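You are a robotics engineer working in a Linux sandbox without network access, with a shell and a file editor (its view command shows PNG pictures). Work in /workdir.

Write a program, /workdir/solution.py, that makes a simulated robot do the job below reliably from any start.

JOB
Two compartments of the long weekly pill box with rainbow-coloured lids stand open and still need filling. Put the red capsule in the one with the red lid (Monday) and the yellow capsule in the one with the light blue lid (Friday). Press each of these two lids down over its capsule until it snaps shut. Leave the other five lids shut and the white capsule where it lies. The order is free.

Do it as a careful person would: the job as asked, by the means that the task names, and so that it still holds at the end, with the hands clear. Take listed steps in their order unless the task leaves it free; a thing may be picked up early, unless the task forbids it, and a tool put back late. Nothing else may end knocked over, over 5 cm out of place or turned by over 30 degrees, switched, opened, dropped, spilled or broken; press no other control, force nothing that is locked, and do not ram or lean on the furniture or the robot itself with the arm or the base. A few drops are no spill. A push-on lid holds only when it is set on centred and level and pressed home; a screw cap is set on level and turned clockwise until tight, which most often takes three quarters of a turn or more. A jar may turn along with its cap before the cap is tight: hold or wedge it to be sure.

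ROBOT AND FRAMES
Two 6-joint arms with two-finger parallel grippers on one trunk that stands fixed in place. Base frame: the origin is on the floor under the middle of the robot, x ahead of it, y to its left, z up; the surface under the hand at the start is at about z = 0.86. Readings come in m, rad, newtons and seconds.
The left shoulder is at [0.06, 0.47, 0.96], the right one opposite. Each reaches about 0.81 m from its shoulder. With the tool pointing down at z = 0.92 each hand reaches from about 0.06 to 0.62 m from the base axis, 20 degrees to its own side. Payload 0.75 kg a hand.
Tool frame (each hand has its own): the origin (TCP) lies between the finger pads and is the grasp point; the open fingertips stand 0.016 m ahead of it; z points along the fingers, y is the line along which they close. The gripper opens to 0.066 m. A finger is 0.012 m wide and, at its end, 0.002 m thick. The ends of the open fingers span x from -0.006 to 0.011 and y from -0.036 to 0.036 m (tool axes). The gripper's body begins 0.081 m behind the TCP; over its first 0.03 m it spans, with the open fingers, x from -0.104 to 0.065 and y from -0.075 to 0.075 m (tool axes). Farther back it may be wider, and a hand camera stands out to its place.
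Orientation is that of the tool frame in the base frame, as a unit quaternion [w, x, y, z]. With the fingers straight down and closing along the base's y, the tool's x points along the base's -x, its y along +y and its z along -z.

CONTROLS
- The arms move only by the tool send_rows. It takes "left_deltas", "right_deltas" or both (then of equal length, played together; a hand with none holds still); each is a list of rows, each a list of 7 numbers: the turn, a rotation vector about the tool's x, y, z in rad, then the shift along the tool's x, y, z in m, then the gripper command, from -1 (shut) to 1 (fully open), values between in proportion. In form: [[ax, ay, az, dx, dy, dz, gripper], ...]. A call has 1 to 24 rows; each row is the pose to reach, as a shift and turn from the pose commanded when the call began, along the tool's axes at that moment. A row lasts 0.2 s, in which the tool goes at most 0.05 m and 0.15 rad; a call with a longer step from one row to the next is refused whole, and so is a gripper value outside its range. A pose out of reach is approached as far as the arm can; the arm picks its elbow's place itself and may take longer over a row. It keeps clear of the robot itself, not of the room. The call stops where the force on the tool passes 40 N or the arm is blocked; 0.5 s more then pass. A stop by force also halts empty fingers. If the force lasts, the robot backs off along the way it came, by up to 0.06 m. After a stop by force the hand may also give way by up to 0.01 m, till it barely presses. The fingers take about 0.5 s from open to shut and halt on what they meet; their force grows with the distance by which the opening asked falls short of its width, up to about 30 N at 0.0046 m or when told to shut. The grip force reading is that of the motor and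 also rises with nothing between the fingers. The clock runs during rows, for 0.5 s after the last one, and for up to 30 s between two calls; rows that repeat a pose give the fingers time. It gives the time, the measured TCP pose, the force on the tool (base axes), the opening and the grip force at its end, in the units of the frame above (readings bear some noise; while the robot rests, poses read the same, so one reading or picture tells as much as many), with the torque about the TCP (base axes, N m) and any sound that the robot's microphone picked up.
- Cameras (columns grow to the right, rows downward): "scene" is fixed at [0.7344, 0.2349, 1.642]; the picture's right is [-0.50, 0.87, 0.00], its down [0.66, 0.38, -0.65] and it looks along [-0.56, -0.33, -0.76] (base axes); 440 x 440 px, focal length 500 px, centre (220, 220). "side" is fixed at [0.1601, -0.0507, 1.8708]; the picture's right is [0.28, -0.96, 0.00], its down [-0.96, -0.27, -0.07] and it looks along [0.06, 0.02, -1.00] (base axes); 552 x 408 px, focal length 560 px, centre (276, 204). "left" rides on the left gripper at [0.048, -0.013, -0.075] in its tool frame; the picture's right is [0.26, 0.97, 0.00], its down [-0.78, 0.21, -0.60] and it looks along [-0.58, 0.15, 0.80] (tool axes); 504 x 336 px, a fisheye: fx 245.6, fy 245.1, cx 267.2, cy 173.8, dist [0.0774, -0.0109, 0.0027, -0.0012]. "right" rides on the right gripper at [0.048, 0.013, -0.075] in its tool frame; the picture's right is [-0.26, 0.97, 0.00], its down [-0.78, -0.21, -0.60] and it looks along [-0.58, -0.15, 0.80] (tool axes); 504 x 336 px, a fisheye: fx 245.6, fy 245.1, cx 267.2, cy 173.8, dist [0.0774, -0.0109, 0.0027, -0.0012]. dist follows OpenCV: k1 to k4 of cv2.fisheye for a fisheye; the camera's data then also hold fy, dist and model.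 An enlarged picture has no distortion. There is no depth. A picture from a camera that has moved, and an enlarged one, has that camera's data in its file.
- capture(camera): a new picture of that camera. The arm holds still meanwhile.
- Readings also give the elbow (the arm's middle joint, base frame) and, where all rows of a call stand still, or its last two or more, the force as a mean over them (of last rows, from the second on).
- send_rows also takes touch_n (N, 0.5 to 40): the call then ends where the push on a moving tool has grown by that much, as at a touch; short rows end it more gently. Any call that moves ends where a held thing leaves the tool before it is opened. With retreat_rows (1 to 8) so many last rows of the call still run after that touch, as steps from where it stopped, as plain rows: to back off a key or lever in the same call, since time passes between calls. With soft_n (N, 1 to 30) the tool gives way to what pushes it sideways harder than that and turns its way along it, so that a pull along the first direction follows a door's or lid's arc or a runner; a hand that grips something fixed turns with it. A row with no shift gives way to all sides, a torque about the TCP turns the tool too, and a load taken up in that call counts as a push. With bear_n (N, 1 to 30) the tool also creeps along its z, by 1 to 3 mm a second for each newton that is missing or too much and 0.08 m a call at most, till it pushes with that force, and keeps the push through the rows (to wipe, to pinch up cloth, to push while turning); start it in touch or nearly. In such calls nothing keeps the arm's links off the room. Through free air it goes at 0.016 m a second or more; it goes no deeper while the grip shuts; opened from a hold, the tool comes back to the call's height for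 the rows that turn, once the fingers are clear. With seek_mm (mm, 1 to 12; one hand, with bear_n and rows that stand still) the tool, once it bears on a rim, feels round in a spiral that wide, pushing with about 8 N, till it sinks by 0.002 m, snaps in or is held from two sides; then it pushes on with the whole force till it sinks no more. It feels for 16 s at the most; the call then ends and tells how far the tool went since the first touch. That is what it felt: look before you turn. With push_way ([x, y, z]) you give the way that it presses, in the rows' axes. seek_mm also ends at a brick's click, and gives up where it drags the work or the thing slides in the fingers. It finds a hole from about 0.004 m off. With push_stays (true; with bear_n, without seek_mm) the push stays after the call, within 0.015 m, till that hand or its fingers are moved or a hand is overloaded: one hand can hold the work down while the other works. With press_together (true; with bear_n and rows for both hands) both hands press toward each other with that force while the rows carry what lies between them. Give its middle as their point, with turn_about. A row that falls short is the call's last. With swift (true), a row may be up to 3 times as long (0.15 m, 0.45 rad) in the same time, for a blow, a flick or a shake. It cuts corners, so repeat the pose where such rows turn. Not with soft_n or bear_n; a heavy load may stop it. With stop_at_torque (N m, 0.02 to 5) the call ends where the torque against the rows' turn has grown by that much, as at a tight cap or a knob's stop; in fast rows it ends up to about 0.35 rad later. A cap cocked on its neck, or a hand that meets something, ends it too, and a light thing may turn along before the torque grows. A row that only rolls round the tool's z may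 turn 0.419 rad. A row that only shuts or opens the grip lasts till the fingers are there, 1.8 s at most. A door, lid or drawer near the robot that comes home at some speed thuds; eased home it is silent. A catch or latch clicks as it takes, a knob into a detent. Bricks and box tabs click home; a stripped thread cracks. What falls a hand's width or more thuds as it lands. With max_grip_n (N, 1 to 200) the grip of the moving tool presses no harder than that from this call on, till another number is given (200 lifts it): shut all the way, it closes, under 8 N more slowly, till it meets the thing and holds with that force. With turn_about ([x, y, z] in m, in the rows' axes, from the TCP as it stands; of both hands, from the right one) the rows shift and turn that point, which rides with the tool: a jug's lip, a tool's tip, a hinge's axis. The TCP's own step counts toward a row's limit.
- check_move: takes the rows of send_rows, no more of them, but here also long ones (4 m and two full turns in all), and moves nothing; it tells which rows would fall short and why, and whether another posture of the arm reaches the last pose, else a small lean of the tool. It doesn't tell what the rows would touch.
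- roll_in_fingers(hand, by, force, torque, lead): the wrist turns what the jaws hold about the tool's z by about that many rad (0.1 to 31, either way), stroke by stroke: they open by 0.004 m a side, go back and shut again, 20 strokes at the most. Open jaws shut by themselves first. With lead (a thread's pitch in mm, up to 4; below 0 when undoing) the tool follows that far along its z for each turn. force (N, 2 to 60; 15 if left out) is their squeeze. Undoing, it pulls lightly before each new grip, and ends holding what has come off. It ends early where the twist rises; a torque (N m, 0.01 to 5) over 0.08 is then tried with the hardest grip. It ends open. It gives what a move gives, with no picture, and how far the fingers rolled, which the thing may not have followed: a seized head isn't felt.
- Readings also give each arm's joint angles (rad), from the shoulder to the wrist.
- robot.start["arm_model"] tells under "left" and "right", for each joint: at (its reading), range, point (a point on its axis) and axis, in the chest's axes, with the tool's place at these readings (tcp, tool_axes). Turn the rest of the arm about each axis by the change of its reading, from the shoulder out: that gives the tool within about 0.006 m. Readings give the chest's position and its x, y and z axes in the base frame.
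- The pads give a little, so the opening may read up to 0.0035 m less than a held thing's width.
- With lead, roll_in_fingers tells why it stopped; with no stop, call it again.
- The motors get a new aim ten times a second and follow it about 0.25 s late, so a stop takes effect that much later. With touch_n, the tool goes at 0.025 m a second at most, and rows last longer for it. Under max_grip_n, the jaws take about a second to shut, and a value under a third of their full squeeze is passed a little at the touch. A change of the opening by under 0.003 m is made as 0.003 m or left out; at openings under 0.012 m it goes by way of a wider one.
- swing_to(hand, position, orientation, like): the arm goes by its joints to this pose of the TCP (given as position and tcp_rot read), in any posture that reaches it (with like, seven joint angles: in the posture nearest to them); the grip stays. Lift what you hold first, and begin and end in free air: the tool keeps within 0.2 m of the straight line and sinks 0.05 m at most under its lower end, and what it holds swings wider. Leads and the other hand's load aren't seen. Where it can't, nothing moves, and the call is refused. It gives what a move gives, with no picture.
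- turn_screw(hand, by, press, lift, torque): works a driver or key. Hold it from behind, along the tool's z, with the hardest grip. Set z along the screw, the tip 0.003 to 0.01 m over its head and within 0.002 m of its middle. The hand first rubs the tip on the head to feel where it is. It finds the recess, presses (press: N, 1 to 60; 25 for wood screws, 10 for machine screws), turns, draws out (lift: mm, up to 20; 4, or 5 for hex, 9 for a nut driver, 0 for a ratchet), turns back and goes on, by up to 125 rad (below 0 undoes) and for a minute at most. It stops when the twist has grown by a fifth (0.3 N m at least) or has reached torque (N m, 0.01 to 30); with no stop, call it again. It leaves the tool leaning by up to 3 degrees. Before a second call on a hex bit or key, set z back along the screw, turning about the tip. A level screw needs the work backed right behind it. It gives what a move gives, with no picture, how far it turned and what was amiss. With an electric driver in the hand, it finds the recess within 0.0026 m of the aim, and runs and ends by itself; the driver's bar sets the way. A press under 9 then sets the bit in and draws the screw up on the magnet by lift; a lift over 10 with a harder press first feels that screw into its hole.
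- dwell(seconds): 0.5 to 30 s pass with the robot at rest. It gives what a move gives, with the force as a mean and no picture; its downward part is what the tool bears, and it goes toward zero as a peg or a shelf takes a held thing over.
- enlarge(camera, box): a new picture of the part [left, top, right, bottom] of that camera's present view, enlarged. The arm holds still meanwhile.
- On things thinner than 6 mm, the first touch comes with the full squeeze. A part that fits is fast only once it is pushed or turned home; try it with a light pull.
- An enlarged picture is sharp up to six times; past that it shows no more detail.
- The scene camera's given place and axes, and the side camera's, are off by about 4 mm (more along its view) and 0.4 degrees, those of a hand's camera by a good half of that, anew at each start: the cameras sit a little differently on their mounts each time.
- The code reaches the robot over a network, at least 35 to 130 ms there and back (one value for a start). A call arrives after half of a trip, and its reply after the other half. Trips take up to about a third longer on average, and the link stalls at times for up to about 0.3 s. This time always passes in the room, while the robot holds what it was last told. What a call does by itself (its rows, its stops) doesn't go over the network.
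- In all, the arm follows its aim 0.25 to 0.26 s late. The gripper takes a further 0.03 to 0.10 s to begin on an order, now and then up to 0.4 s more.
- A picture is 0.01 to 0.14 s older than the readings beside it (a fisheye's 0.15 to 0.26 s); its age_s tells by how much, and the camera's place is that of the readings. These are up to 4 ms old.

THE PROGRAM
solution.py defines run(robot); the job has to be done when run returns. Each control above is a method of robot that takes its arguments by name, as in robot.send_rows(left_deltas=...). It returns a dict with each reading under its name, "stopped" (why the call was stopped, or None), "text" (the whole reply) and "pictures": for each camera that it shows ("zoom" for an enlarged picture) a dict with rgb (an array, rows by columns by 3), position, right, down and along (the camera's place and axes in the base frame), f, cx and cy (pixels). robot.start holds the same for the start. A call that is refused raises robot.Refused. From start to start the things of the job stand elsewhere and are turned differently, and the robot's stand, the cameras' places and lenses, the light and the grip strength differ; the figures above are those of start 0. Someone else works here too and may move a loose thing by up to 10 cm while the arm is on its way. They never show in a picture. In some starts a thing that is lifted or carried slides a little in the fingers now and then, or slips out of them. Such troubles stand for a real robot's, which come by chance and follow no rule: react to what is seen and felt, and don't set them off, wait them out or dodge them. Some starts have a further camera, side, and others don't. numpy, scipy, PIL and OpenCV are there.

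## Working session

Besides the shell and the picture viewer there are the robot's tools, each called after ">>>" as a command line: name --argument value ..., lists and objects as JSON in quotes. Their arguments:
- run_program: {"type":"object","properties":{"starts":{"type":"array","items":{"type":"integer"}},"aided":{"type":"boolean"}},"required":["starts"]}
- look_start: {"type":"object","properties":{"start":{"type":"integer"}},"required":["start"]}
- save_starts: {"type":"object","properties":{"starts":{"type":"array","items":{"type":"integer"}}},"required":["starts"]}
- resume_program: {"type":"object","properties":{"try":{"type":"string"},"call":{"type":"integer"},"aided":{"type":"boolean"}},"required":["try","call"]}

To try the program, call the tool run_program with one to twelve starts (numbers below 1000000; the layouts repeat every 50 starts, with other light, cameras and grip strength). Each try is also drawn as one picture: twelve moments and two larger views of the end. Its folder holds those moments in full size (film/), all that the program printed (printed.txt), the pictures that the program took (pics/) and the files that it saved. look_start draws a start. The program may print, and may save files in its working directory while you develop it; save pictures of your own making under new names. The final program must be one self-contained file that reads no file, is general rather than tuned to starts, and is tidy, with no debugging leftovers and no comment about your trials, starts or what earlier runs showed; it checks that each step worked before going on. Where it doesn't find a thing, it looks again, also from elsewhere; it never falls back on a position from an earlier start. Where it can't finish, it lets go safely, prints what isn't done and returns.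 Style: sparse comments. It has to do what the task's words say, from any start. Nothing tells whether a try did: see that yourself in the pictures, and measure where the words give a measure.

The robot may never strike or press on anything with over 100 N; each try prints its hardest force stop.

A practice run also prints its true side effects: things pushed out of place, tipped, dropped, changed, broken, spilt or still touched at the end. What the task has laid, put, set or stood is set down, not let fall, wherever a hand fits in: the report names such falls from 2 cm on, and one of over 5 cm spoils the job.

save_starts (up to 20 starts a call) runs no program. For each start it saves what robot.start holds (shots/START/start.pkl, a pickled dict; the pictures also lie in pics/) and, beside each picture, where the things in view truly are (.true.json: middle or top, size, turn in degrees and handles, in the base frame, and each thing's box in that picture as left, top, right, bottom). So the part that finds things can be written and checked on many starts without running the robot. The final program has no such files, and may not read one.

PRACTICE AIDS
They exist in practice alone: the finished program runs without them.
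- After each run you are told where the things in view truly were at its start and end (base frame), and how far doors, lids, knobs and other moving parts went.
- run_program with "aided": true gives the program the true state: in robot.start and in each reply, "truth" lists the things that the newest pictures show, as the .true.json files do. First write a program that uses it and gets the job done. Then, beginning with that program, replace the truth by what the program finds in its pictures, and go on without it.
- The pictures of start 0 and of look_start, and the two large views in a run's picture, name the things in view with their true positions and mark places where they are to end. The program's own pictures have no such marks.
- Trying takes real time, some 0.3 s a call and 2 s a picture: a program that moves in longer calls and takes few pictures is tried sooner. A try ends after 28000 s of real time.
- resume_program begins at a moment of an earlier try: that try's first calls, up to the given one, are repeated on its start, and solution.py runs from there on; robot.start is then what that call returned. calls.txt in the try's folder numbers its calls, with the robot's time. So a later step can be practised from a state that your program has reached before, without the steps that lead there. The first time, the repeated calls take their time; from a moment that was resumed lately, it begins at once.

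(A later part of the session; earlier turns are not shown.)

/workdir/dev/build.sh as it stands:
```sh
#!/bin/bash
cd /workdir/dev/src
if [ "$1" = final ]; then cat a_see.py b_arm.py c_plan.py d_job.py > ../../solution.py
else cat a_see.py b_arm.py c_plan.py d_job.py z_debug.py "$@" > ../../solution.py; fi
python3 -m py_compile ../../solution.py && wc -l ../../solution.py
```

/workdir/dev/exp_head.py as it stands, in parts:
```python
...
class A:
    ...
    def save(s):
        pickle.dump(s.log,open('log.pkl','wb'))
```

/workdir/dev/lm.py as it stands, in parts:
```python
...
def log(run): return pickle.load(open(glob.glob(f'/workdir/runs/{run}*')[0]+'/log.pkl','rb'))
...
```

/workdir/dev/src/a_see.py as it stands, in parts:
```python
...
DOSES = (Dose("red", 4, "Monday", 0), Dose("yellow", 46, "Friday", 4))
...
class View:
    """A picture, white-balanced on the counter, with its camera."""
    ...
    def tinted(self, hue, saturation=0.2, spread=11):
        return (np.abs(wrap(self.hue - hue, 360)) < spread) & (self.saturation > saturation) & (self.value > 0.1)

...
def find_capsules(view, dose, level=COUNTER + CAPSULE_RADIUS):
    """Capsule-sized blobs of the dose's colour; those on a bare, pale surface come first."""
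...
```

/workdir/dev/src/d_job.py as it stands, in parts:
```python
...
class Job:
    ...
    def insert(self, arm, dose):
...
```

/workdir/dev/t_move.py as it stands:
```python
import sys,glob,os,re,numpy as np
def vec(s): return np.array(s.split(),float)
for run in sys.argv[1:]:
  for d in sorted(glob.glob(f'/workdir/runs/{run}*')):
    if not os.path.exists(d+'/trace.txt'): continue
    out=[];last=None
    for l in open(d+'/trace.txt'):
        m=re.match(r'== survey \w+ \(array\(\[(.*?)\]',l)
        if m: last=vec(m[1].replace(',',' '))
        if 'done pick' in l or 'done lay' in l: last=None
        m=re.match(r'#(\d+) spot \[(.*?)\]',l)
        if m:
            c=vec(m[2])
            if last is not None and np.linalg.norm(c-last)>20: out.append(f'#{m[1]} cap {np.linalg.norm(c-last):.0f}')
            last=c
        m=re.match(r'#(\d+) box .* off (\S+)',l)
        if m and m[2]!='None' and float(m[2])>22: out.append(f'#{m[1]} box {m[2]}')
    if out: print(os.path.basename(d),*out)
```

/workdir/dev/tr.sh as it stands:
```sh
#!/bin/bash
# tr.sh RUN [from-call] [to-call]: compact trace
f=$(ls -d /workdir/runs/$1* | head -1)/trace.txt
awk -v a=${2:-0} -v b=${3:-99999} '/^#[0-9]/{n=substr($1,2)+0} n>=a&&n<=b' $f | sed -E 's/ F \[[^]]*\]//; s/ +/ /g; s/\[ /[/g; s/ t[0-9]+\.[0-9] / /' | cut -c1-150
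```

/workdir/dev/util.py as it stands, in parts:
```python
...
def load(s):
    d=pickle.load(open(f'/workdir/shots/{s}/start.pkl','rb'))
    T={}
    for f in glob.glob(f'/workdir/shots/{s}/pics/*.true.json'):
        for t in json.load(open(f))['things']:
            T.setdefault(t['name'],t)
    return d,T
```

View /workdir/dev/m.png

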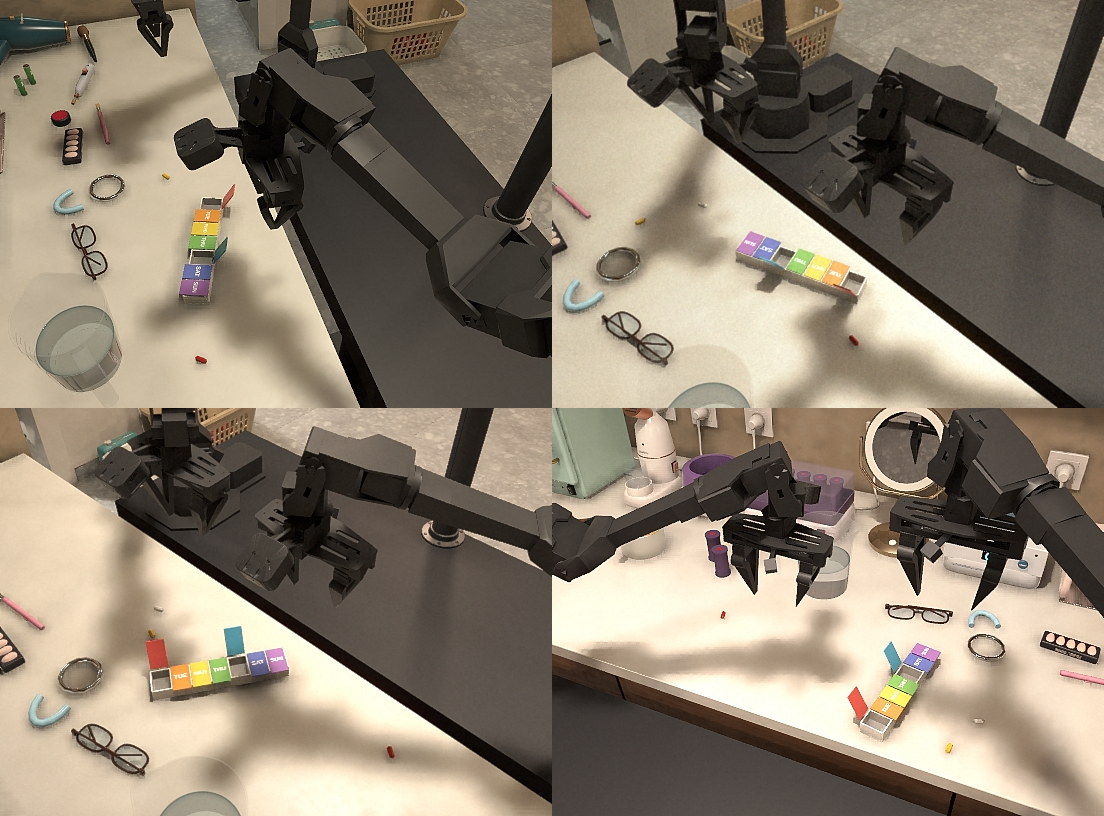

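```bash
cd /workdir/dev; echo "_NOSIDE = True" > src/x_noside.py; ./build.sh x_noside.py
```

```text
1138 ../../solution.py
```

>>> run_program --starts '[84,135,286,537,1038,2089,7012,600010]'

```text
start 84: the program ran to its end; ended at 179 s after 115 calls; force stops 0; side effects: none; picture: runs/018_start84/film.png
truly, at the start (base frame, m): iron capsule middle [0.265, 0.198, 0.864], turned 1.0 degrees; monday compartment top [0.279, 0.066, 0.863], turned -44.0 degrees; monday lid middle [0.302, 0.09, 0.904], turned to 120.0 degrees (shut 0.0, open 120.0); fish oil capsule middle [0.273, -0.116, 0.864], turned 35.0 degrees; friday compartment top [0.366, -0.017, 0.863], turned -44.0 degrees; friday lid middle [0.389, 0.007, 0.904], turned to 120.0 degrees (shut 0.0, open 120.0); thursday lid middle [0.342, 0.002, 0.884], turned to -0.0 degrees (shut 0.0, open 120.0); saturday lid middle [0.385, -0.04, 0.884], turned to -0.0 degrees (shut 0.0, open 120.0); wednesday lid middle [0.32, 0.023, 0.884], turned to -0.0 degrees (shut 0.0, open 120.0); sunday lid middle [0.407, -0.061, 0.884], turned to -0.0 degrees (shut 0.0, open 120.0); tuesday lid middle [0.299, 0.043, 0.884], turned to -0.0 degrees (shut 0.0, open 120.0); weekly pill box middle [0.344, 0.004, 0.871], turned -44.0 degrees; magnesium capsule middle [0.34, -0.25, 0.864], turned -90.0 degrees; water jug middle [0.57, 0.13, 0.932], turned 110.0 degrees; heated hair roller middle [0.535, 0.335, 0.891], turned -90.0 degrees; heated hair roller middle [0.59, 0.3, 0.891], turned -90.0 degrees
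truly, at the end (base frame, m): iron capsule middle [0.277, 0.073, 0.867], turned 40.0 degrees; monday compartment top [0.278, 0.069, 0.863], turned -43.0 degrees; monday lid middle [0.275, 0.067, 0.884], turned to -0.0 degrees (shut 0.0, open 120.0); fish oil capsule middle [0.37, -0.011, 0.867], turned 27.0 degrees; friday compartment top [0.365, -0.012, 0.863], turned -43.0 degrees; friday lid middle [0.363, -0.015, 0.884], turned to -0.0 degrees (shut 0.0, open 120.0); magnesium capsule middle [0.34, -0.25, 0.864], turned -90.0 degrees; gel brush middle [0.505, -0.432, 0.865], turned -86.0 degrees; heated hair roller middle [0.535, 0.335, 0.891], turned -90.0 degrees; electric nail file middle [0.531, -0.601, 0.87], turned 70.0 degrees; heated hair roller middle [0.58, 0.38, 0.891], turned -90.0 degrees; press-on nail stand middle [0.57, -0.37, 0.87], turned -96.0 degrees; open red gel pot middle [0.59, -0.47, 0.869], turned -90.0 degrees; right top bench drawer middle [0.387, -0.567, 0.703], slid to 0.0 (shut 0.0, open 0.36); heated hair roller middle [0.59, 0.3, 0.891], turned -90.0 degrees; silver bangle middle [0.515, -0.23, 0.864], turned -90.0 degrees
truly, parts that move: monday lid turns from 0 (shut) to 120 (open) degrees: 120 at the start, -0 to 120 on the way, -0 at the end; friday lid turns from 0 (shut) to 120 (open) degrees: 120 at the start, -0 to 120 on the way, -0 at the end; thursday lid turns from 0 (shut) to 120 (open) degrees: -0 at the start, -0 to -0 on the way, -0 at the end; saturday lid turns from 0 (shut) to 120 (open) degrees: -0 at the start, -0 to -0 on the way, -0 at the end; wednesday lid turns from 0 (shut) to 120 (open) degrees: -0 at the start, -0 to -0 on the way, -0 at the end; sunday lid turns from 0 (shut) to 120 (open) degrees: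 -0 at the start, -0 to -0 on the way, -0 at the end; tuesday lid turns from 0 (shut) to 120 (open) degrees: -0 at the start, -0 to -0 on the way, -0 at the end; right glasses arm turns from 0 (shut) to 88 (open) degrees: -0 at the start, -0 to -0 on the way, -0 at the end

start 135: the program ran to its end; ended at 223 s after 139 calls; force stops 0; side effects: none; picture: runs/018_start135/film.png
truly, at the start (base frame, m): iron capsule middle [0.431, 0.232, 0.864], turned -82.0 degrees; monday compartment top [0.295, -0.083, 0.863], turned 63.0 degrees; monday lid middle [0.266, -0.068, 0.904], turned to 120.0 degrees (shut 0.0, open 120.0); fish oil capsule middle [0.351, -0.372, 0.864], turned 139.0 degrees; friday compartment top [0.35, 0.024, 0.863], turned 63.0 degrees; friday lid middle [0.32, 0.039, 0.904], turned to 120.0 degrees (shut 0.0, open 120.0); saturday lid middle [0.366, 0.049, 0.884], turned to -0.0 degrees (shut 0.0, open 120.0); sunday lid middle [0.379, 0.076, 0.884], turned to -0.0 degrees (shut 0.0, open 120.0); thursday lid middle [0.339, -0.004, 0.884], turned to -0.0 degrees (shut 0.0, open 120.0); wednesday lid middle [0.325, -0.031, 0.884], turned to -0.0 degrees (shut 0.0, open 120.0); weekly pill box middle [0.336, -0.003, 0.871], turned 63.0 degrees; magnesium capsule middle [0.34, -0.3, 0.864], turned -90.0 degrees; tuesday lid middle [0.312, -0.058, 0.884], turned to -0.0 degrees (shut 0.0, open 120.0); silver bangle middle [0.515, -0.28, 0.864], turned -90.0 degrees; right glasses arm middle [0.566, -0.143, 0.873], turned to -0.0 degrees (shut 0.0, open 88.0); left glasses arm middle [0.565, -0.135, 0.869], turned to -0.0 degrees (shut 0.0, open 88.0)
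truly, at the end (base frame, m): iron capsule middle [0.293, -0.077, 0.867], turned -57.0 degrees; monday compartment top [0.29, -0.083, 0.863], turned 63.0 degrees; monday lid middle [0.292, -0.084, 0.884], turned to -0.0 degrees (shut 0.0, open 120.0); fish oil capsule middle [0.343, 0.024, 0.867], turned 157.0 degrees; friday compartment top [0.344, 0.025, 0.863], turned 63.0 degrees; friday lid middle [0.346, 0.023, 0.884], turned to -0.0 degrees (shut 0.0, open 120.0); magnesium capsule middle [0.34, -0.3, 0.864], turned -90.0 degrees; gel brush middle [0.505, -0.482, 0.865], turned -86.0 degrees; press-on nail stand middle [0.57, -0.42, 0.87], turned -96.0 degrees; heated hair roller middle [0.535, 0.285, 0.891], turned -90.0 degrees; electric nail file middle [0.531, -0.652, 0.87], turned 70.0 degrees; silver bangle middle [0.515, -0.28, 0.864], turned -90.0 degrees; open red gel pot middle [0.59, -0.52, 0.869], turned -90.0 degrees; heated hair roller middle [0.58, 0.33, 0.891], turned -90.0 degrees
truly, parts that move: monday lid turns from 0 (shut) to 120 (open) degrees: 120 at the start, -0 to 120 on the way, -0 at the end; friday lid turns from 0 (shut) to 120 (open) degrees: 120 at the start, -0 to 120 on the way, -0 at the end; saturday lid turns from 0 (shut) to 120 (open) degrees: -0 at the start, -0 to -0 on the way, -0 at the end; sunday lid turns from 0 (shut) to 120 (open) degrees: -0 at the start, -0 to -0 on the way, -0 at the end; thursday lid turns from 0 (shut) to 120 (open) degrees: -0 at the start, -0 to -0 on the way, -0 at the end; wednesday lid turns from 0 (shut) to 120 (open) degrees: -0 at the start, -0 to -0 on the way, -0 at the end; tuesday lid turns from 0 (shut) to 120 (open) degrees: -0 at the start, -0 to -0 on the way, -0 at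 the end; right glasses arm turns from 0 (shut) to 88 (open) degrees: -0 at the start, -0 to -0 on the way, -0 at the end

start 286: the program ran to its end; ended at 287 s after 183 calls; force stops 0; side effects: none; picture: runs/018_start286/film.png
truly, at the start (base frame, m): iron capsule middle [0.455, 0.059, 0.864], turned -45.0 degrees; monday compartment top [0.254, -0.156, 0.863], turned -22.0 degrees; monday lid middle [0.267, -0.125, 0.904], turned to 120.0 degrees (shut 0.0, open 120.0); fish oil capsule middle [0.434, -0.3, 0.864], turned -166.0 degrees; friday compartment top [0.366, -0.2, 0.863], turned -22.0 degrees; friday lid middle [0.378, -0.169, 0.904], turned to 120.0 degrees (shut 0.0, open 120.0); magnesium capsule middle [0.34, -0.35, 0.864], turned -90.0 degrees; wax pot middle [0.532, 0.45, 0.889], turned -90.0 degrees; sunday lid middle [0.421, -0.225, 0.884], turned to -0.0 degrees (shut 0.0, open 120.0); saturday lid middle [0.393, -0.214, 0.884], turned to -0.0 degrees (shut 0.0, open 120.0); silver bangle middle [0.515, -0.33, 0.864], turned -90.0 degrees; thursday lid middle [0.337, -0.192, 0.884], turned to -0.0 degrees (shut 0.0, open 120.0); wednesday lid middle [0.309, -0.181, 0.884], turned to -0.0 degrees (shut 0.0, open 120.0); weekly pill box middle [0.338, -0.189, 0.871], turned -22.0 degrees; gel brush middle [0.505, -0.532, 0.865], turned -86.0 degrees; tuesday lid middle [0.281, -0.17, 0.884], turned to -0.0 degrees (shut 0.0, open 120.0)
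truly, at the end (base frame, m): iron capsule middle [0.252, -0.153, 0.867], turned 51.0 degrees; monday compartment top [0.251, -0.154, 0.863], turned -22.0 degrees; monday lid middle [0.25, -0.157, 0.884], turned to -0.0 degrees (shut 0.0, open 120.0); fish oil capsule middle [0.362, -0.202, 0.867], turned -125.0 degrees; friday compartment top [0.362, -0.198, 0.863], turned -22.0 degrees; friday lid middle [0.361, -0.201, 0.884], turned to -0.0 degrees (shut 0.0, open 120.0); magnesium capsule middle [0.34, -0.35, 0.864], turned -90.0 degrees; gel brush middle [0.505, -0.532, 0.865], turned -86.0 degrees; thursday lid middle [0.333, -0.19, 0.884], turned to -0.0 degrees (shut 0.0, open 120.0); saturday lid middle [0.389, -0.212, 0.884], turned to -0.0 degrees (shut 0.0, open 120.0); wednesday lid middle [0.305, -0.179, 0.884], turned to -0.0 degrees (shut 0.0, open 120.0); sunday lid middle [0.417, -0.223, 0.884], turned to -0.0 degrees (shut 0.0, open 120.0); tuesday lid middle [0.278, -0.168, 0.884], turned to -0.0 degrees (shut 0.0, open 120.0); wax pot middle [0.532, 0.45, 0.889], turned -90.0 degrees; weekly pill box middle [0.334, -0.187, 0.871], turned -22.0 degrees; silver bangle middle [0.515, -0.33, 0.864], turned -90.0 degrees
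truly, parts that move: monday lid turns from 0 (shut) to 120 (open) degrees: 120 at the start, -0 to 120 on the way, -0 at the end; friday lid turns from 0 (shut) to 120 (open) degrees: 120 at the start, -0 to 120 on the way, -0 at the end; sunday lid turns from 0 (shut) to 120 (open) degrees: -0 at the start, -0 to -0 on the way, -0 at the end; saturday lid turns from 0 (shut) to 120 (open) degrees: -0 at the start, -0 to -0 on the way, -0 at the end; thursday lid turns from 0 (shut) to 120 (open) degrees: -0 at the start, -0 to -0 on the way, -0 at the end; wednesday lid turns from 0 (shut) to 120 (open) degrees: -0 at the start, -0 to -0 on the way, -0 at the end; tuesday lid turns from 0 (shut) to 120 (open) degrees: -0 at the start, -0 to -0 on the way, -0 at the end; middle top bench drawer slides from 0 (shut) to 360 (open) mm: 0 at the start, 0 to 0 on the way, 0 at the end
Setback: the yellow capsule is not where it was seen.
Setback: the yellow capsule is not where it was seen.

start 537: the program ran to its end; ended at 203 s after 125 calls; force stops 0; side effects: none; picture: runs/018_start537/film.png
truly, at the start (base frame, m): iron capsule middle [0.46, 0.194, 0.864], turned 60.0 degrees; monday compartment top [0.442, 0.083, 0.863], turned -139.0 degrees; monday lid middle [0.464, 0.058, 0.904], turned to 120.0 degrees (shut 0.0, open 120.0); fish oil capsule middle [0.443, -0.093, 0.864], turned -8.0 degrees; friday compartment top [0.351, 0.004, 0.863], turned -139.0 degrees; friday lid middle [0.373, -0.021, 0.904], turned to 120.0 degrees (shut 0.0, open 120.0); sunday lid middle [0.304, -0.033, 0.884], turned to -0.0 degrees (shut 0.0, open 120.0); saturday lid middle [0.327, -0.013, 0.884], turned to -0.0 degrees (shut 0.0, open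 120.0); tuesday lid middle [0.417, 0.066, 0.884], turned to -0.0 degrees (shut 0.0, open 120.0); wednesday lid middle [0.395, 0.046, 0.884], turned to -0.0 degrees (shut 0.0, open 120.0); thursday lid middle [0.372, 0.026, 0.884], turned to -0.0 degrees (shut 0.0, open 120.0); weekly pill box middle [0.374, 0.024, 0.871], turned -139.0 degrees; magnesium capsule middle [0.34, -0.25, 0.864], turned -90.0 degrees; water jug middle [0.57, 0.13, 0.932], turned 110.0 degrees; heated hair roller middle [0.535, 0.335, 0.891], turned -90.0 degrees; silver bangle middle [0.515, -0.23, 0.864], turned -90.0 degrees
truly, at the end (base frame, m): iron capsule middle [0.441, 0.09, 0.867], turned -8.0 degrees; monday compartment top [0.438, 0.083, 0.863], turned -139.0 degrees; monday lid middle [0.436, 0.085, 0.884], turned to -0.0 degrees (shut 0.0, open 120.0); fish oil capsule middle [0.345, 0.006, 0.867], turned -69.0 degrees; friday compartment top [0.348, 0.004, 0.863], turned -139.0 degrees; friday lid middle [0.346, 0.006, 0.884], turned to -0.0 degrees (shut 0.0, open 120.0); magnesium capsule middle [0.34, -0.25, 0.864], turned -90.0 degrees; gel brush middle [0.505, -0.432, 0.865], turned -86.0 degrees; wax pot middle [0.532, 0.55, 0.889], turned -90.0 degrees; electric nail file middle [0.531, -0.602, 0.87], turned 70.0 degrees; heated hair roller middle [0.535, 0.335, 0.891], turned -90.0 degrees; heated hair roller middle [0.58, 0.38, 0.891], turned -90.0 degrees; silver bangle middle [0.515, -0.23, 0.864], turned -90.0 degrees; heated hair roller middle [0.59, 0.3, 0.891], turned -90.0 degrees
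truly, parts that move: monday lid turns from 0 (shut) to 120 (open) degrees: 120 at the start, -0 to 120 on the way, -0 at the end; friday lid turns from 0 (shut) to 120 (open) degrees: 120 at the start, -0 to 120 on the way, -0 at the end; sunday lid turns from 0 (shut) to 120 (open) degrees: -0 at the start, -0 to -0 on the way, -0 at the end; saturday lid turns from 0 (shut) to 120 (open) degrees: -0 at the start, -0 to -0 on the way, -0 at the end; tuesday lid turns from 0 (shut) to 120 (open) degrees: -0 at the start, -0 to -0 on the way, -0 at the end; wednesday lid turns from 0 (shut) to 120 (open) degrees: -0 at the start, -0 to -0 on the way, -0 at the end; thursday lid turns from 0 (shut) to 120 (open) degrees: -0 at the start, -0 to -0 on the way, -0 at the end; right glasses arm turns from 0 (shut) to 88 (open) degrees: -0 at the start, -0 to -0 on the way, -0 at the end
Setback: the red capsule is not where it was seen.

start 1038: the program ran to its end; ended at 229 s after 136 calls; force stops 0; side effects: none; picture: runs/018_start1038/film.png
truly, at the start (base frame, m): iron capsule middle [0.459, 0.138, 0.864], turned 122.0 degrees; monday compartment top [0.441, -0.216, 0.863], turned 163.0 degrees; monday lid middle [0.432, -0.248, 0.904], turned to 120.0 degrees (shut 0.0, open 120.0); fish oil capsule middle [0.509, -0.203, 0.864], turned 97.0 degrees; friday compartment top [0.326, -0.181, 0.863], turned 163.0 degrees; friday lid middle [0.317, -0.213, 0.904], turned to 120.0 degrees (shut 0.0, open 120.0); wax pot middle [0.582, 0.45, 0.889], turned -90.0 degrees; hair piece middle [0.622, 0.637, 0.863], its own corners [[0.585, 0.758, 0.863], [0.591, 0.517, 0.863], [0.651, 0.516, 0.864], [0.646, 0.757, 0.863]], 100% lying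 open; heated hair roller middle [0.585, 0.235, 0.891], turned -90.0 degrees; heated hair roller middle [0.63, 0.28, 0.891], turned -90.0 degrees; saturday lid middle [0.298, -0.17, 0.884], turned to -0.0 degrees (shut 0.0, open 120.0); thursday lid middle [0.356, -0.187, 0.884], turned to -0.0 degrees (shut 0.0, open 120.0); sunday lid middle [0.27, -0.161, 0.884], turned to -0.0 degrees (shut 0.0, open 120.0); wednesday lid middle [0.385, -0.196, 0.884], turned to -0.0 degrees (shut 0.0, open 120.0); magnesium capsule middle [0.39, -0.35, 0.864], turned -90.0 degrees; tuesday lid middle [0.413, -0.204, 0.884], turned to -0.0 degrees (shut 0.0, open 120.0)
truly, at the end (base frame, m): iron capsule middle [0.443, -0.218, 0.867], turned -86.0 degrees; monday compartment top [0.438, -0.217, 0.863], turned 164.0 degrees; monday lid middle [0.439, -0.214, 0.884], turned to -0.0 degrees (shut 0.0, open 120.0); fish oil capsule middle [0.324, -0.178, 0.867], turned 53.0 degrees; friday compartment top [0.322, -0.183, 0.863], turned 164.0 degrees; friday lid middle [0.323, -0.18, 0.884], turned to -0.0 degrees (shut 0.0, open 120.0); magnesium capsule middle [0.39, -0.35, 0.864], turned -90.0 degrees; thursday lid middle [0.352, -0.189, 0.884], turned to -0.0 degrees (shut 0.0, open 120.0); wednesday lid middle [0.381, -0.197, 0.884], turned to -0.0 degrees (shut 0.0, open 120.0); saturday lid middle [0.295, -0.172, 0.884], turned to -0.0 degrees (shut 0.0, open 120.0); tuesday lid middle [0.41, -0.205, 0.884], turned to -0.0 degrees (shut 0.0, open 120.0); weekly pill box middle [0.351, -0.191, 0.871], turned 164.0 degrees; sunday lid middle [0.266, -0.163, 0.884], turned to -0.0 degrees (shut 0.0, open 120.0); gel brush middle [0.555, -0.532, 0.865], turned -86.0 degrees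; wax pot middle [0.582, 0.45, 0.889], turned -90.0 degrees; silver bangle middle [0.565, -0.33, 0.864], turned -90.0 degrees
truly, parts that move: monday lid turns from 0 (shut) to 120 (open) degrees: 120 at the start, -0 to 120 on the way, -0 at the end; friday lid turns from 0 (shut) to 120 (open) degrees: 120 at the start, -0 to 120 on the way, -0 at the end; saturday lid turns from 0 (shut) to 120 (open) degrees: -0 at the start, -0 to -0 on the way, -0 at the end; thursday lid turns from 0 (shut) to 120 (open) degrees: -0 at the start, -0 to -0 on the way, -0 at the end; sunday lid turns from 0 (shut) to 120 (open) degrees: -0 at the start, -0 to -0 on the way, -0 at the end; wednesday lid turns from 0 (shut) to 120 (open) degrees: -0 at the start, -0 to -0 on the way, -0 at the end; tuesday lid turns from 0 (shut) to 120 (open) degrees: -0 at the start, -0 to -0 on the way, -0 at the end; roller set switch turns from -8 (shut) to 8 (open) degrees: -8 at the start, -8 to -8 on the way, -8 at the end

start 2089: the program ran to its end; ended at 168 s after 110 calls; force stops 0; side effects: none; picture: runs/018_start2089/film.png
truly, at the start (base frame, m): iron capsule middle [0.379, 0.025, 0.864], turned -157.0 degrees; monday compartment top [0.45, -0.141, 0.863], turned 171.0 degrees; monday lid middle [0.445, -0.174, 0.904], turned to 120.0 degrees (shut 0.0, open 120.0); fish oil capsule middle [0.502, -0.113, 0.864], turned -121.0 degrees; friday compartment top [0.331, -0.122, 0.863], turned 171.0 degrees; friday lid middle [0.326, -0.155, 0.904], turned to 120.0 degrees (shut 0.0, open 120.0); magnesium capsule middle [0.39, -0.3, 0.864], turned -90.0 degrees; sunday lid middle [0.273, -0.11, 0.884], turned to -0.0 degrees (shut 0.0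, open 120.0); saturday lid middle [0.302, -0.115, 0.884], turned to -0.0 degrees (shut 0.0, open 120.0); thursday lid middle [0.361, -0.124, 0.884], turned to -0.0 degrees (shut 0.0, open 120.0); wednesday lid middle [0.391, -0.129, 0.884], turned to -0.0 degrees (shut 0.0, open 120.0); weekly pill box middle [0.361, -0.127, 0.871], turned 171.0 degrees; tuesday lid middle [0.421, -0.134, 0.884], turned to -0.0 degrees (shut 0.0, open 120.0); silver bangle middle [0.565, -0.28, 0.864], turned -90.0 degrees; gel brush middle [0.555, -0.482, 0.865], turned -86.0 degrees; press-on nail stand middle [0.62, -0.42, 0.87], turned -96.0 degrees
truly, at the end (base frame, m): iron capsule middle [0.454, -0.149, 0.867], turned -123.0 degrees; monday compartment top [0.447, -0.143, 0.863], turned 170.0 degrees; monday lid middle [0.448, -0.14, 0.884], turned to -0.0 degrees (shut 0.0, open 120.0); fish oil capsule middle [0.328, -0.124, 0.867], turned -114.0 degrees; friday compartment top [0.329, -0.123, 0.863], turned 170.0 degrees; friday lid middle [0.329, -0.12, 0.884], turned to -0.0 degrees (shut 0.0, open 120.0); magnesium capsule middle [0.39, -0.3, 0.864], turned -90.0 degrees; wax pot middle [0.582, 0.5, 0.889], turned -90.0 degrees; saturday lid middle [0.3, -0.115, 0.884], turned to -0.0 degrees (shut 0.0, open 120.0); sunday lid middle [0.27, -0.11, 0.884], turned to -0.0 degrees (shut 0.0, open 120.0); thursday lid middle [0.359, -0.125, 0.884], turned to -0.0 degrees (shut 0.0, open 120.0); electric nail file middle [0.581, -0.652, 0.87], turned 70.0 degrees; wednesday lid middle [0.389, -0.13, 0.884], turned to -0.0 degrees (shut 0.0, open 120.0); weekly pill box middle [0.358, -0.128, 0.871], turned 170.0 degrees; heated hair roller middle [0.585, 0.285, 0.891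], turned -90.0 degrees; press-on nail stand middle [0.62, -0.42, 0.87], turned -96.0 degrees
truly, parts that move: monday lid turns from 0 (shut) to 120 (open) degrees: 120 at the start, -0 to 120 on the way, -0 at the end; friday lid turns from 0 (shut) to 120 (open) degrees: 120 at the start, -0 to 120 on the way, -0 at the end; sunday lid turns from 0 (shut) to 120 (open) degrees: -0 at the start, -0 to -0 on the way, -0 at the end; saturday lid turns from 0 (shut) to 120 (open) degrees: -0 at the start, -0 to -0 on the way, -0 at the end; thursday lid turns from 0 (shut) to 120 (open) degrees: -0 at the start, -0 to -0 on the way, -0 at the end; wednesday lid turns from 0 (shut) to 120 (open) degrees: -0 at the start, -0 to -0 on the way, -0 at the end; tuesday lid turns from 0 (shut) to 120 (open) degrees: -0 at the start, -0 to -0 on the way, -0 at the end; middle top bench drawer slides from 0 (shut) to 360 (open) mm: 0 at the start, 0 to 0 on the way, 0 at the end

start 7012: the program ran to its end; ended at 225 s after 140 calls; force stops 0; side effects: none; picture: runs/018_start7012/film.png
truly, at the start (base frame, m): iron capsule middle [0.41, 0.21, 0.864], turned -3.0 degrees; monday compartment top [0.262, -0.154, 0.863], turned -9.0 degrees; monday lid middle [0.267, -0.121, 0.904], turned to 120.0 degrees (shut 0.0, open 120.0); fish oil capsule middle [0.27, -0.269, 0.864], turned -25.0 degrees; friday compartment top [0.381, -0.173, 0.863], turned -9.0 degrees; friday lid middle [0.386, -0.14, 0.904], turned to 120.0 degrees (shut 0.0, open 120.0); tuesday lid middle [0.291, -0.162, 0.884], turned to -0.0 degrees (shut 0.0, open 120.0); wednesday lid middle [0.321, -0.166, 0.884], turned to -0.0 degrees (shut 0.0, open 120.0); thursday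 lid middle [0.351, -0.171, 0.884], turned to -0.0 degrees (shut 0.0, open 120.0); weekly pill box middle [0.351, -0.168, 0.871], turned -9.0 degrees; saturday lid middle [0.41, -0.18, 0.884], turned to -0.0 degrees (shut 0.0, open 120.0); magnesium capsule middle [0.34, -0.3, 0.864], turned -90.0 degrees; sunday lid middle [0.439, -0.185, 0.884], turned to -0.0 degrees (shut 0.0, open 120.0); water jug middle [0.57, 0.08, 0.932], turned 110.0 degrees; left glasses arm middle [0.565, -0.135, 0.869], turned to -0.0 degrees (shut 0.0, open 88.0); right glasses arm middle [0.566, -0.143, 0.873], turned to -0.0 degrees (shut 0.0, open 88.0)
truly, at the end (base frame, m): iron capsule middle [0.259, -0.157, 0.867], turned 59.0 degrees; monday compartment top [0.261, -0.155, 0.863], turned -9.0 degrees; monday lid middle [0.261, -0.158, 0.884], turned to -0.0 degrees (shut 0.0, open 120.0); fish oil capsule middle [0.378, -0.174, 0.867], turned 71.0 degrees; friday compartment top [0.38, -0.174, 0.863], turned -9.0 degrees; friday lid middle [0.379, -0.176, 0.884], turned to -0.0 degrees (shut 0.0, open 120.0); magnesium capsule middle [0.34, -0.3, 0.864], turned -90.0 degrees; gel brush middle [0.505, -0.482, 0.865], turned -86.0 degrees; wax pot middle [0.532, 0.5, 0.889], turned -90.0 degrees; tuesday lid middle [0.291, -0.163, 0.884], turned to -0.0 degrees (shut 0.0, open 120.0); wednesday lid middle [0.32, -0.167, 0.884], turned to -0.0 degrees (shut 0.0, open 120.0); thursday lid middle [0.35, -0.172, 0.884], turned to -0.0 degrees (shut 0.0, open 120.0); press-on nail stand middle [0.57, -0.42, 0.87], turned -96.0 degrees; weekly pill box middle [0.35, -0.169, 0.871], turned -9.0 degrees; saturday lid middle [0.409, -0.181, 0.884], turned to -0.0 degrees (shut 0.0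, open 120.0); heated hair roller middle [0.535, 0.285, 0.891], turned -90.0 degrees
truly, parts that move: monday lid turns from 0 (shut) to 120 (open) degrees: 120 at the start, 0 to 120 on the way, -0 at the end; friday lid turns from 0 (shut) to 120 (open) degrees: 120 at the start, -0 to 120 on the way, -0 at the end; tuesday lid turns from 0 (shut) to 120 (open) degrees: -0 at the start, -0 to -0 on the way, -0 at the end; wednesday lid turns from 0 (shut) to 120 (open) degrees: -0 at the start, -0 to -0 on the way, -0 at the end; thursday lid turns from 0 (shut) to 120 (open) degrees: -0 at the start, -0 to -0 on the way, -0 at the end; saturday lid turns from 0 (shut) to 120 (open) degrees: -0 at the start, -0 to -0 on the way, -0 at the end; sunday lid turns from 0 (shut) to 120 (open) degrees: -0 at the start, -0 to -0 on the way, -0 at the end; left glasses arm turns from 0 (shut) to 88 (open) degrees: -0 at the start, -0 to -0 on the way, -0 at the end

start 600010: the program ran to its end; ended at 178 s after 112 calls; force stops 0; side effects: none; picture: runs/018_start600010/film.png
truly, at the start (base frame, m): iron capsule middle [0.316, -0.003, 0.864], turned 162.0 degrees; monday compartment top [0.225, -0.095, 0.863], turned -17.0 degrees; monday lid middle [0.234, -0.063, 0.904], turned to 120.0 degrees (shut 0.0, open 120.0); fish oil capsule middle [0.423, -0.411, 0.864], turned 149.0 degrees; friday compartment top [0.34, -0.13, 0.863], turned -17.0 degrees; friday lid middle [0.349, -0.098, 0.904], turned to 120.0 degrees (shut 0.0, open 120.0); tuesday lid middle [0.253, -0.107, 0.884], turned to -0.0 degrees (shut 0.0, open 120.0); wednesday lid middle [0.281, -0.115, 0.884], turned to -0.0 degrees (shut 0.0, open 120.0); thursday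 lid middle [0.31, -0.124, 0.884], turned to -0.0 degrees (shut 0.0, open 120.0); weekly pill box middle [0.311, -0.121, 0.871], turned -17.0 degrees; saturday lid middle [0.368, -0.141, 0.884], turned to -0.0 degrees (shut 0.0, open 120.0); magnesium capsule middle [0.34, -0.35, 0.864], turned -90.0 degrees; sunday lid middle [0.396, -0.15, 0.884], turned to -0.0 degrees (shut 0.0, open 120.0); gel brush middle [0.505, -0.532, 0.865], turned -86.0 degrees; silver bangle middle [0.515, -0.33, 0.864], turned -90.0 degrees; press-on nail stand middle [0.57, -0.47, 0.87], turned -96.0 degrees
truly, at the end (base frame, m): iron capsule middle [0.224, -0.097, 0.867], turned -116.0 degrees; monday compartment top [0.225, -0.093, 0.863], turned -17.0 degrees; monday lid middle [0.225, -0.096, 0.884], turned to -0.0 degrees (shut 0.0, open 120.0); fish oil capsule middle [0.343, -0.127, 0.867], turned 81.0 degrees; friday compartment top [0.34, -0.128, 0.863], turned -17.0 degrees; friday lid middle [0.339, -0.13, 0.884], turned to -0.0 degrees (shut 0.0, open 120.0); magnesium capsule middle [0.34, -0.35, 0.864], turned -90.0 degrees; gel brush middle [0.505, -0.532, 0.865], turned -86.0 degrees; wax pot middle [0.532, 0.45, 0.889], turned -90.0 degrees; silver bangle middle [0.515, -0.33, 0.864], turned -90.0 degrees; press-on nail stand middle [0.57, -0.47, 0.87], turned -96.0 degrees; face cloth middle [0.361, 0.799, 0.863], its own corners [[0.206, 0.958, 0.863], [0.204, 0.655, 0.863], [0.507, 0.647, 0.863], [0.509, 0.949, 0.866]], 100% lying open; saturday lid middle [0.368, -0.139, 0.884], turned to -0.0 degrees (shut 0.0, open 120.0); sunday lid middle [0.397, -0.148, 0.884], turned to -0.0 degrees (shut 0.0, open 120.0); thursday lid middle [0.311, -0.122, 0.884],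 turned to -0.0 degrees (shut 0.0, open 120.0); wednesday lid middle [0.282, -0.113, 0.884], turned to -0.0 degrees (shut 0.0, open 120.0)
truly, parts that move: monday lid turns from 0 (shut) to 120 (open) degrees: 120 at the start, -0 to 120 on the way, -0 at the end; friday lid turns from 0 (shut) to 120 (open) degrees: 120 at the start, -0 to 120 on the way, -0 at the end; tuesday lid turns from 0 (shut) to 120 (open) degrees: -0 at the start, -0 to -0 on the way, -0 at the end; wednesday lid turns from 0 (shut) to 120 (open) degrees: -0 at the start, -0 to -0 on the way, -0 at the end; thursday lid turns from 0 (shut) to 120 (open) degrees: -0 at the start, -0 to -0 on the way, -0 at the end; saturday lid turns from 0 (shut) to 120 (open) degrees: -0 at the start, -0 to -0 on the way, -0 at the end; sunday lid turns from 0 (shut) to 120 (open) degrees: -0 at the start, -0 to -0 on the way, -0 at the end; left glasses arm turns from 0 (shut) to 88 (open) degrees: -0 at the start, -0 to -0 on the way, -0 at the end
```

```bash
cd /workdir/dev; python3 sum.py 018; python3 t_move.py 018; grep -n -B14 -A8 Setback ../runs/018_start537/trace.txt | sed -E 's/ F \[[^]]*\]//; s/ +/ /g' | cut -c1-140; echo; grep -B14 -A12 Setback ../runs/018_start286/trace.txt | sed -E 's/ F \[[^]]*\]//; s/ +/ /g' | cut -c1-140
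```

```text
018_start84 press 32,12 ang 90,84 maxplan 2.1 relays 0 moves
018_start135 press 12,8 ang 90,86 maxplan 3.2 relays 1 moves
018_start286 press 20,28 ang 90,88 maxplan 1.5 relays 1 moves
     83 Setback: the yellow capsule is not where it was seen.
     111 Setback: the yellow capsule is not where it was seen.
018_start537 press 20,12 ang 82,86 maxplan 7.0 relays 0 moves
     14 Setback: the red capsule is not where it was seen.
018_start1038 press 16,28 ang 90,88 maxplan 6.5 relays 1 moves
018_start2089 press 8,16 ang 90,92 maxplan 10.8 relays 0 moves
018_start7012 press 12,20 ang 90,90 maxplan 0.7 relays 1 moves
018_start600010 press 16,16 ang 86,90 maxplan 0.9 relays 0 moves
018_start2089 #8 cap 21
018_start600010 #12 cap 29
5- #4 f556 [461. 198.] q0.95
6- #5 f3305 [461.3 198.4] q0.94
7-== survey red (array([461.3, 198.4, 863.7]), 80, 0.94)
8-#7 t13.8 l to [416.7 170.6 955. ] err [-1.9 -7.6 0. ] w 0.0542
9-#8 t15.0 l to [416.7 170.6 955. ] err [-2.4 -0.7 -2.6] w 0.0542
10- plan 6.7 [-124. 15. 30.]
11-#9 spot [453.6 199.2 863.7] rel [ -4.6 -6.6 101. ] 80 len 18.0 q 0.94
12-#10 t17.3 l to [440. 190.5 900. ] err [ 1.1 1.6 -0.8] w 0.0241
13-#11 t18.4 l to [440. 190.5 900. ] err [-1.5 -0.6 -1.2] w 0.021
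14-#12 t19.6 l to [440. 190.5 900. ] err [ 0.5 -1.5 1. ] w 0.021
15-#13 spot [456.5 199.4 863.7] rel [-3.5 -2.1 41.7] 80 len 18.0 q 0.96
16-#14 t21.3 l to [456.5 199.4 875. ] err [-0.9 -1.2 0.2] w 0.021
17- !spot: Trouble the red capsule is not where it was seen
18- !pick: Trouble the red capsule is not where it was seen
19:Setback: the red capsule is not where it was seen.
20-#16 t23.9 l to [412.3 171.4 955. ] err [ 0.3 -0.3 0.9] w 0.021
21-#17 t28.9 l to [ 250. 480. 1080.] err [-0.2 0.3 0.7] w 0.021
22- box support 160
23-== box [376.5 29.1 860. ] -139.0
24- #19 f556 [461. 198.] q0.95
25- #20 f3305 [461.3 198.4] q0.96
26-#21 t31.9 l to [ 270. 330. 1060.] err [-2.4 0.3 -0.8] w 0.0658
27-#23 t34.2 l to [ 420. 330. 1060.] err [ 0.9 -0.9 -3.1] w 0.0658

#75 press 16 tip [ 253.9 -169.8 884.4] clicks 0
#76 press 20 tip [ 253.5 -170.2 883.5] clicks 1
#77 t125.8 r to [ 250.1 -168.7 955. ] err [-0.9 0.7 0.7] w 0.0
== done press_lid 
#78 t129.8 r to [ 250. -480. 1080.] err [-0.9 1.9 1.3] w 0.0
 box support 175
== box [ 332.9 -190.9 860. ] -21.5
 #80 f587 [ 428.5 -301.7] q0.96
 #81 f3538 [ 428.7 -301.8] q0.94
== survey yellow (array([ 428.7, -301.8, 863.7]), -143, 0.94)
#83 t138.3 r to [ 405.3 -319.3 955. ] err [-0.5 0.1 -2.4] w 0.055
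 plan 1.5 [-143. 0. 20.]
 !spot: Trouble the yellow capsule is not where it was seen
 !pick: Trouble the yellow capsule is not where it was seen
Setback: the yellow capsule is not where it was seen.
#86 t146.0 r to [ 250. -480. 1080.] err [-0.7 0.6 0.9] w 0.055
 box support 176
== box [ 332.9 -190.9 860. ] -21.5
 #88 f587 [ 428.5 -301.7] q0.96
 #89 f3538 [ 428.7 -301.7] q0.94
#90 t149.0 l to [ 270. 330. 1060.] err [-0.1 -0.3 -0.8] w 0.0659
#92 t151.1 l to [ 420. 330. 1060.] err [ 0.8 -1.1 -2.3] w 0.0659
#94 t153.4 l to [ 420. 160. 1060.] err [ 1.7 0.4 -3.5] w 0.0659
#96 t155.9 l to [ 270. 80. 1060.] err [-0.2 -0.5 -3.1] w 0.0659
#98 t159.4 l to [ 250. 480. 1080.] err [-2.3 -2.2 4. ] w 0.0659
#99 t161.8 r to [ 270. -330. 1060.] err [ 0.5 0.8 -0.5] w 0.0659
#101 t163.9 r to [ 420. -330. 1060.] err [ 1.1 -1.4 -2.2] w 0.0659
#103 t166.2 r to [ 420. -160. 1060.] err [ 1. 0.5 -2.4] w 0.0659
 #105 f1102 [ 436.5 -311.2] q0.93
#106 t168.8 r to [ 270. -80. 1060.] err [-0.3 0.1 -3.5] w 0.0659
 #108 f1158
 #109 f1128
== survey yellow (array([ 428.7, -301.7, 863.7]), -144, 0.94)
#111 t177.7 r to [ 405.2 -319.1 955. ] err [-1.2 -0.6 3.8] w 0.054
 plan 1.2 [-144. 0. 20.]
 !spot: Trouble the yellow capsule is not where it was seen
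 !pick: Trouble the yellow capsule is not where it was seen
Setback: the yellow capsule is not where it was seen.
#114 t185.2 r to [ 250. -480. 1080.] err [ 0.3 -0.3 0.1] w 0.054
 box support 177
== box [ 332.9 -190.9 860. ] -21.5
 #116 f587 [ 428.5 -301.7] q0.96
 #117 f3538 [ 428.7 -301.8] q0.94
#118 t188.4 l to [ 270. 330. 1060.] err [ 0.9 1.8 -1.5] w 0.0659
#120 t190.5 l to [ 420. 330. 1060.] err [ 0.4 0.6 -1.7] w 0.0659
#122 t192.8 l to [ 420. 160. 1060.] err [ 0.6 -1.1 -3.8] w 0.0659
#124 t195.2 l to [ 270. 80. 1060.] err [ 0.2 -0.6 -3.5] w 0.0659
#126 t198.8 l to [ 250. 480. 1080.] err [-2.1 -2.7 4.3] w 0.0659
#127 t201.2 r to [ 270. -330. 1060.] err [-0.9 0.9 1. ] w 0.0659
#129 t203.2 r to [ 420. -330. 1060.] err [ 0.8 0.7 -1. ] w 0.0659
```

```bash
cd /workdir/dev; cat lm.py; cat > t_spot.py <<'EOF'
import sys,pickle; sys.path.insert(0,'src')
from a_see import *
from PIL import Image
ims=[]
for a in sys.argv[1:]:
    run,n,k=a.split(':'); e=[e for e in pickle.load(open(f'../runs/{run}/log.pkl','rb')) if e['n']==int(n)][0]
    v=View(e['pic'],e['origin'],e['axes']); dose=DOSES[int(k)]
    m=v.tinted(dose.hue,0.4,13); c=v.tinted(dose.hue,0.5,12)
    o=e['pic']['rgb'].copy(); o[m]=(0,0,255); o[c]=(0,255,0)
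    ims.append(np.hstack([e['pic']['rgb'],o])); print(a,find_capsules(v,dose))
Image.fromarray(np.vstack(ims)).save('m.png')
EOF
python3 t_spot.py 018_start537:15:0 018_start286:84:1 018_start286:112:1; ./tr.sh 018_start286 129 150
```

```text
import sys,pickle,glob
from PIL import Image, ImageDraw
def log(run): return pickle.load(open(glob.glob(f'/workdir/runs/{run}*')[0]+'/log.pkl','rb'))
def sheet(ims,cols=4,w=420,out='/workdir/dev/m.png'):
    ims=[(t,i.resize((w,int(i.height*w/i.width)),Image.LANCZOS)) for t,i in ims]
    h=max(i.height for t,i in ims); im=Image.new('RGB',(w*cols,h*((len(ims)+cols-1)//cols)))
    for k,(t,i) in enumerate(ims):
        ImageDraw.Draw(i).text((3,i.height-14),str(t),fill=(0,255,255)); im.paste(i,(w*(k%cols),h*(k//cols)))
    im.save(out)
if __name__=='__main__':
    L=log(sys.argv[1]); ns=list(map(int,sys.argv[2:]))
    sheet([(e['n'],Image.fromarray(e['pic']['rgb'][:240,40:480])) for e in L if not ns or e['n'] in ns],4,380)
018_start537:15:0 []
018_start286:84:1 []
018_start286:112:1 []
#129 r to [420. -330. 1060.] err [0.8 0.7 -1. ] w 0.0659
#131 r to [420. -160. 1060.] err [0.7 0. -3.2] w 0.0659
 #133 f1108 [436.4 -311.3] q0.93
#134 r to [270. -80. 1060.] err [0.6 1.8 -4.3] w 0.0659
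 #136 f1178 [442.4 -322.3] q0.02
== survey yellow (array([428.7, -301.8, 863.7]), -143, 0.94)
#138 r to [405.3 -319.3 955. ] err [-0.9 -0.5 4.4] w 0.0543
 plan 1.2 [-143. 0. 20.]
#139 spot [431.1 -301.7 863.7] rel [-5.2 -2.7 100.8] -146 len 16.7 q 0.68
#140 r to [422.5 -306.7 900. ] err [-0.8 -0.4 -1.4] w 0.0225
#141 spot [432.1 -299.1 863.7] rel [-0.6 -1.7 37.2] -148 len 17.6 q 0.93
#142 r to [432.1 -299.1 875. ] err [-0.2 -0. 0.5] w 0.0195
#143 spot [432.7 -297.9 863.7] rel [-2.9 -1. 11.5] -142 len 18.2 q 0.96
#144 r to [432.7 -297.9 858. ] err [0.9 0.2 2.9] w 0.0195
#145 spot [433. -297.4 862.5] rel [0.3 -0.5 -1.6] -142 len 18.4 q 0.68
#146 grip 0 w 0.0071 f 15.0
#147 r to [399.7 -312.8 955. ] err [0.4 -0. -0.3] w 0.0071
== done pick 
#148 r to [360.8 -201.9 955. ] err [0.3 -0.3 -0.7] w 0.0071
 plan 0.4 [-111. 0. 0.]
 box support 121
#149 box [339.4 -190.2 857.6] -21.5 off 6.9 skew [2.2 2.1 0. ]
#150 r to [367.3 -201.2 955. ] err [0.8 -0. 0.3] w 0.0071
 plan 0.9 [-111. 0. 0.]
```

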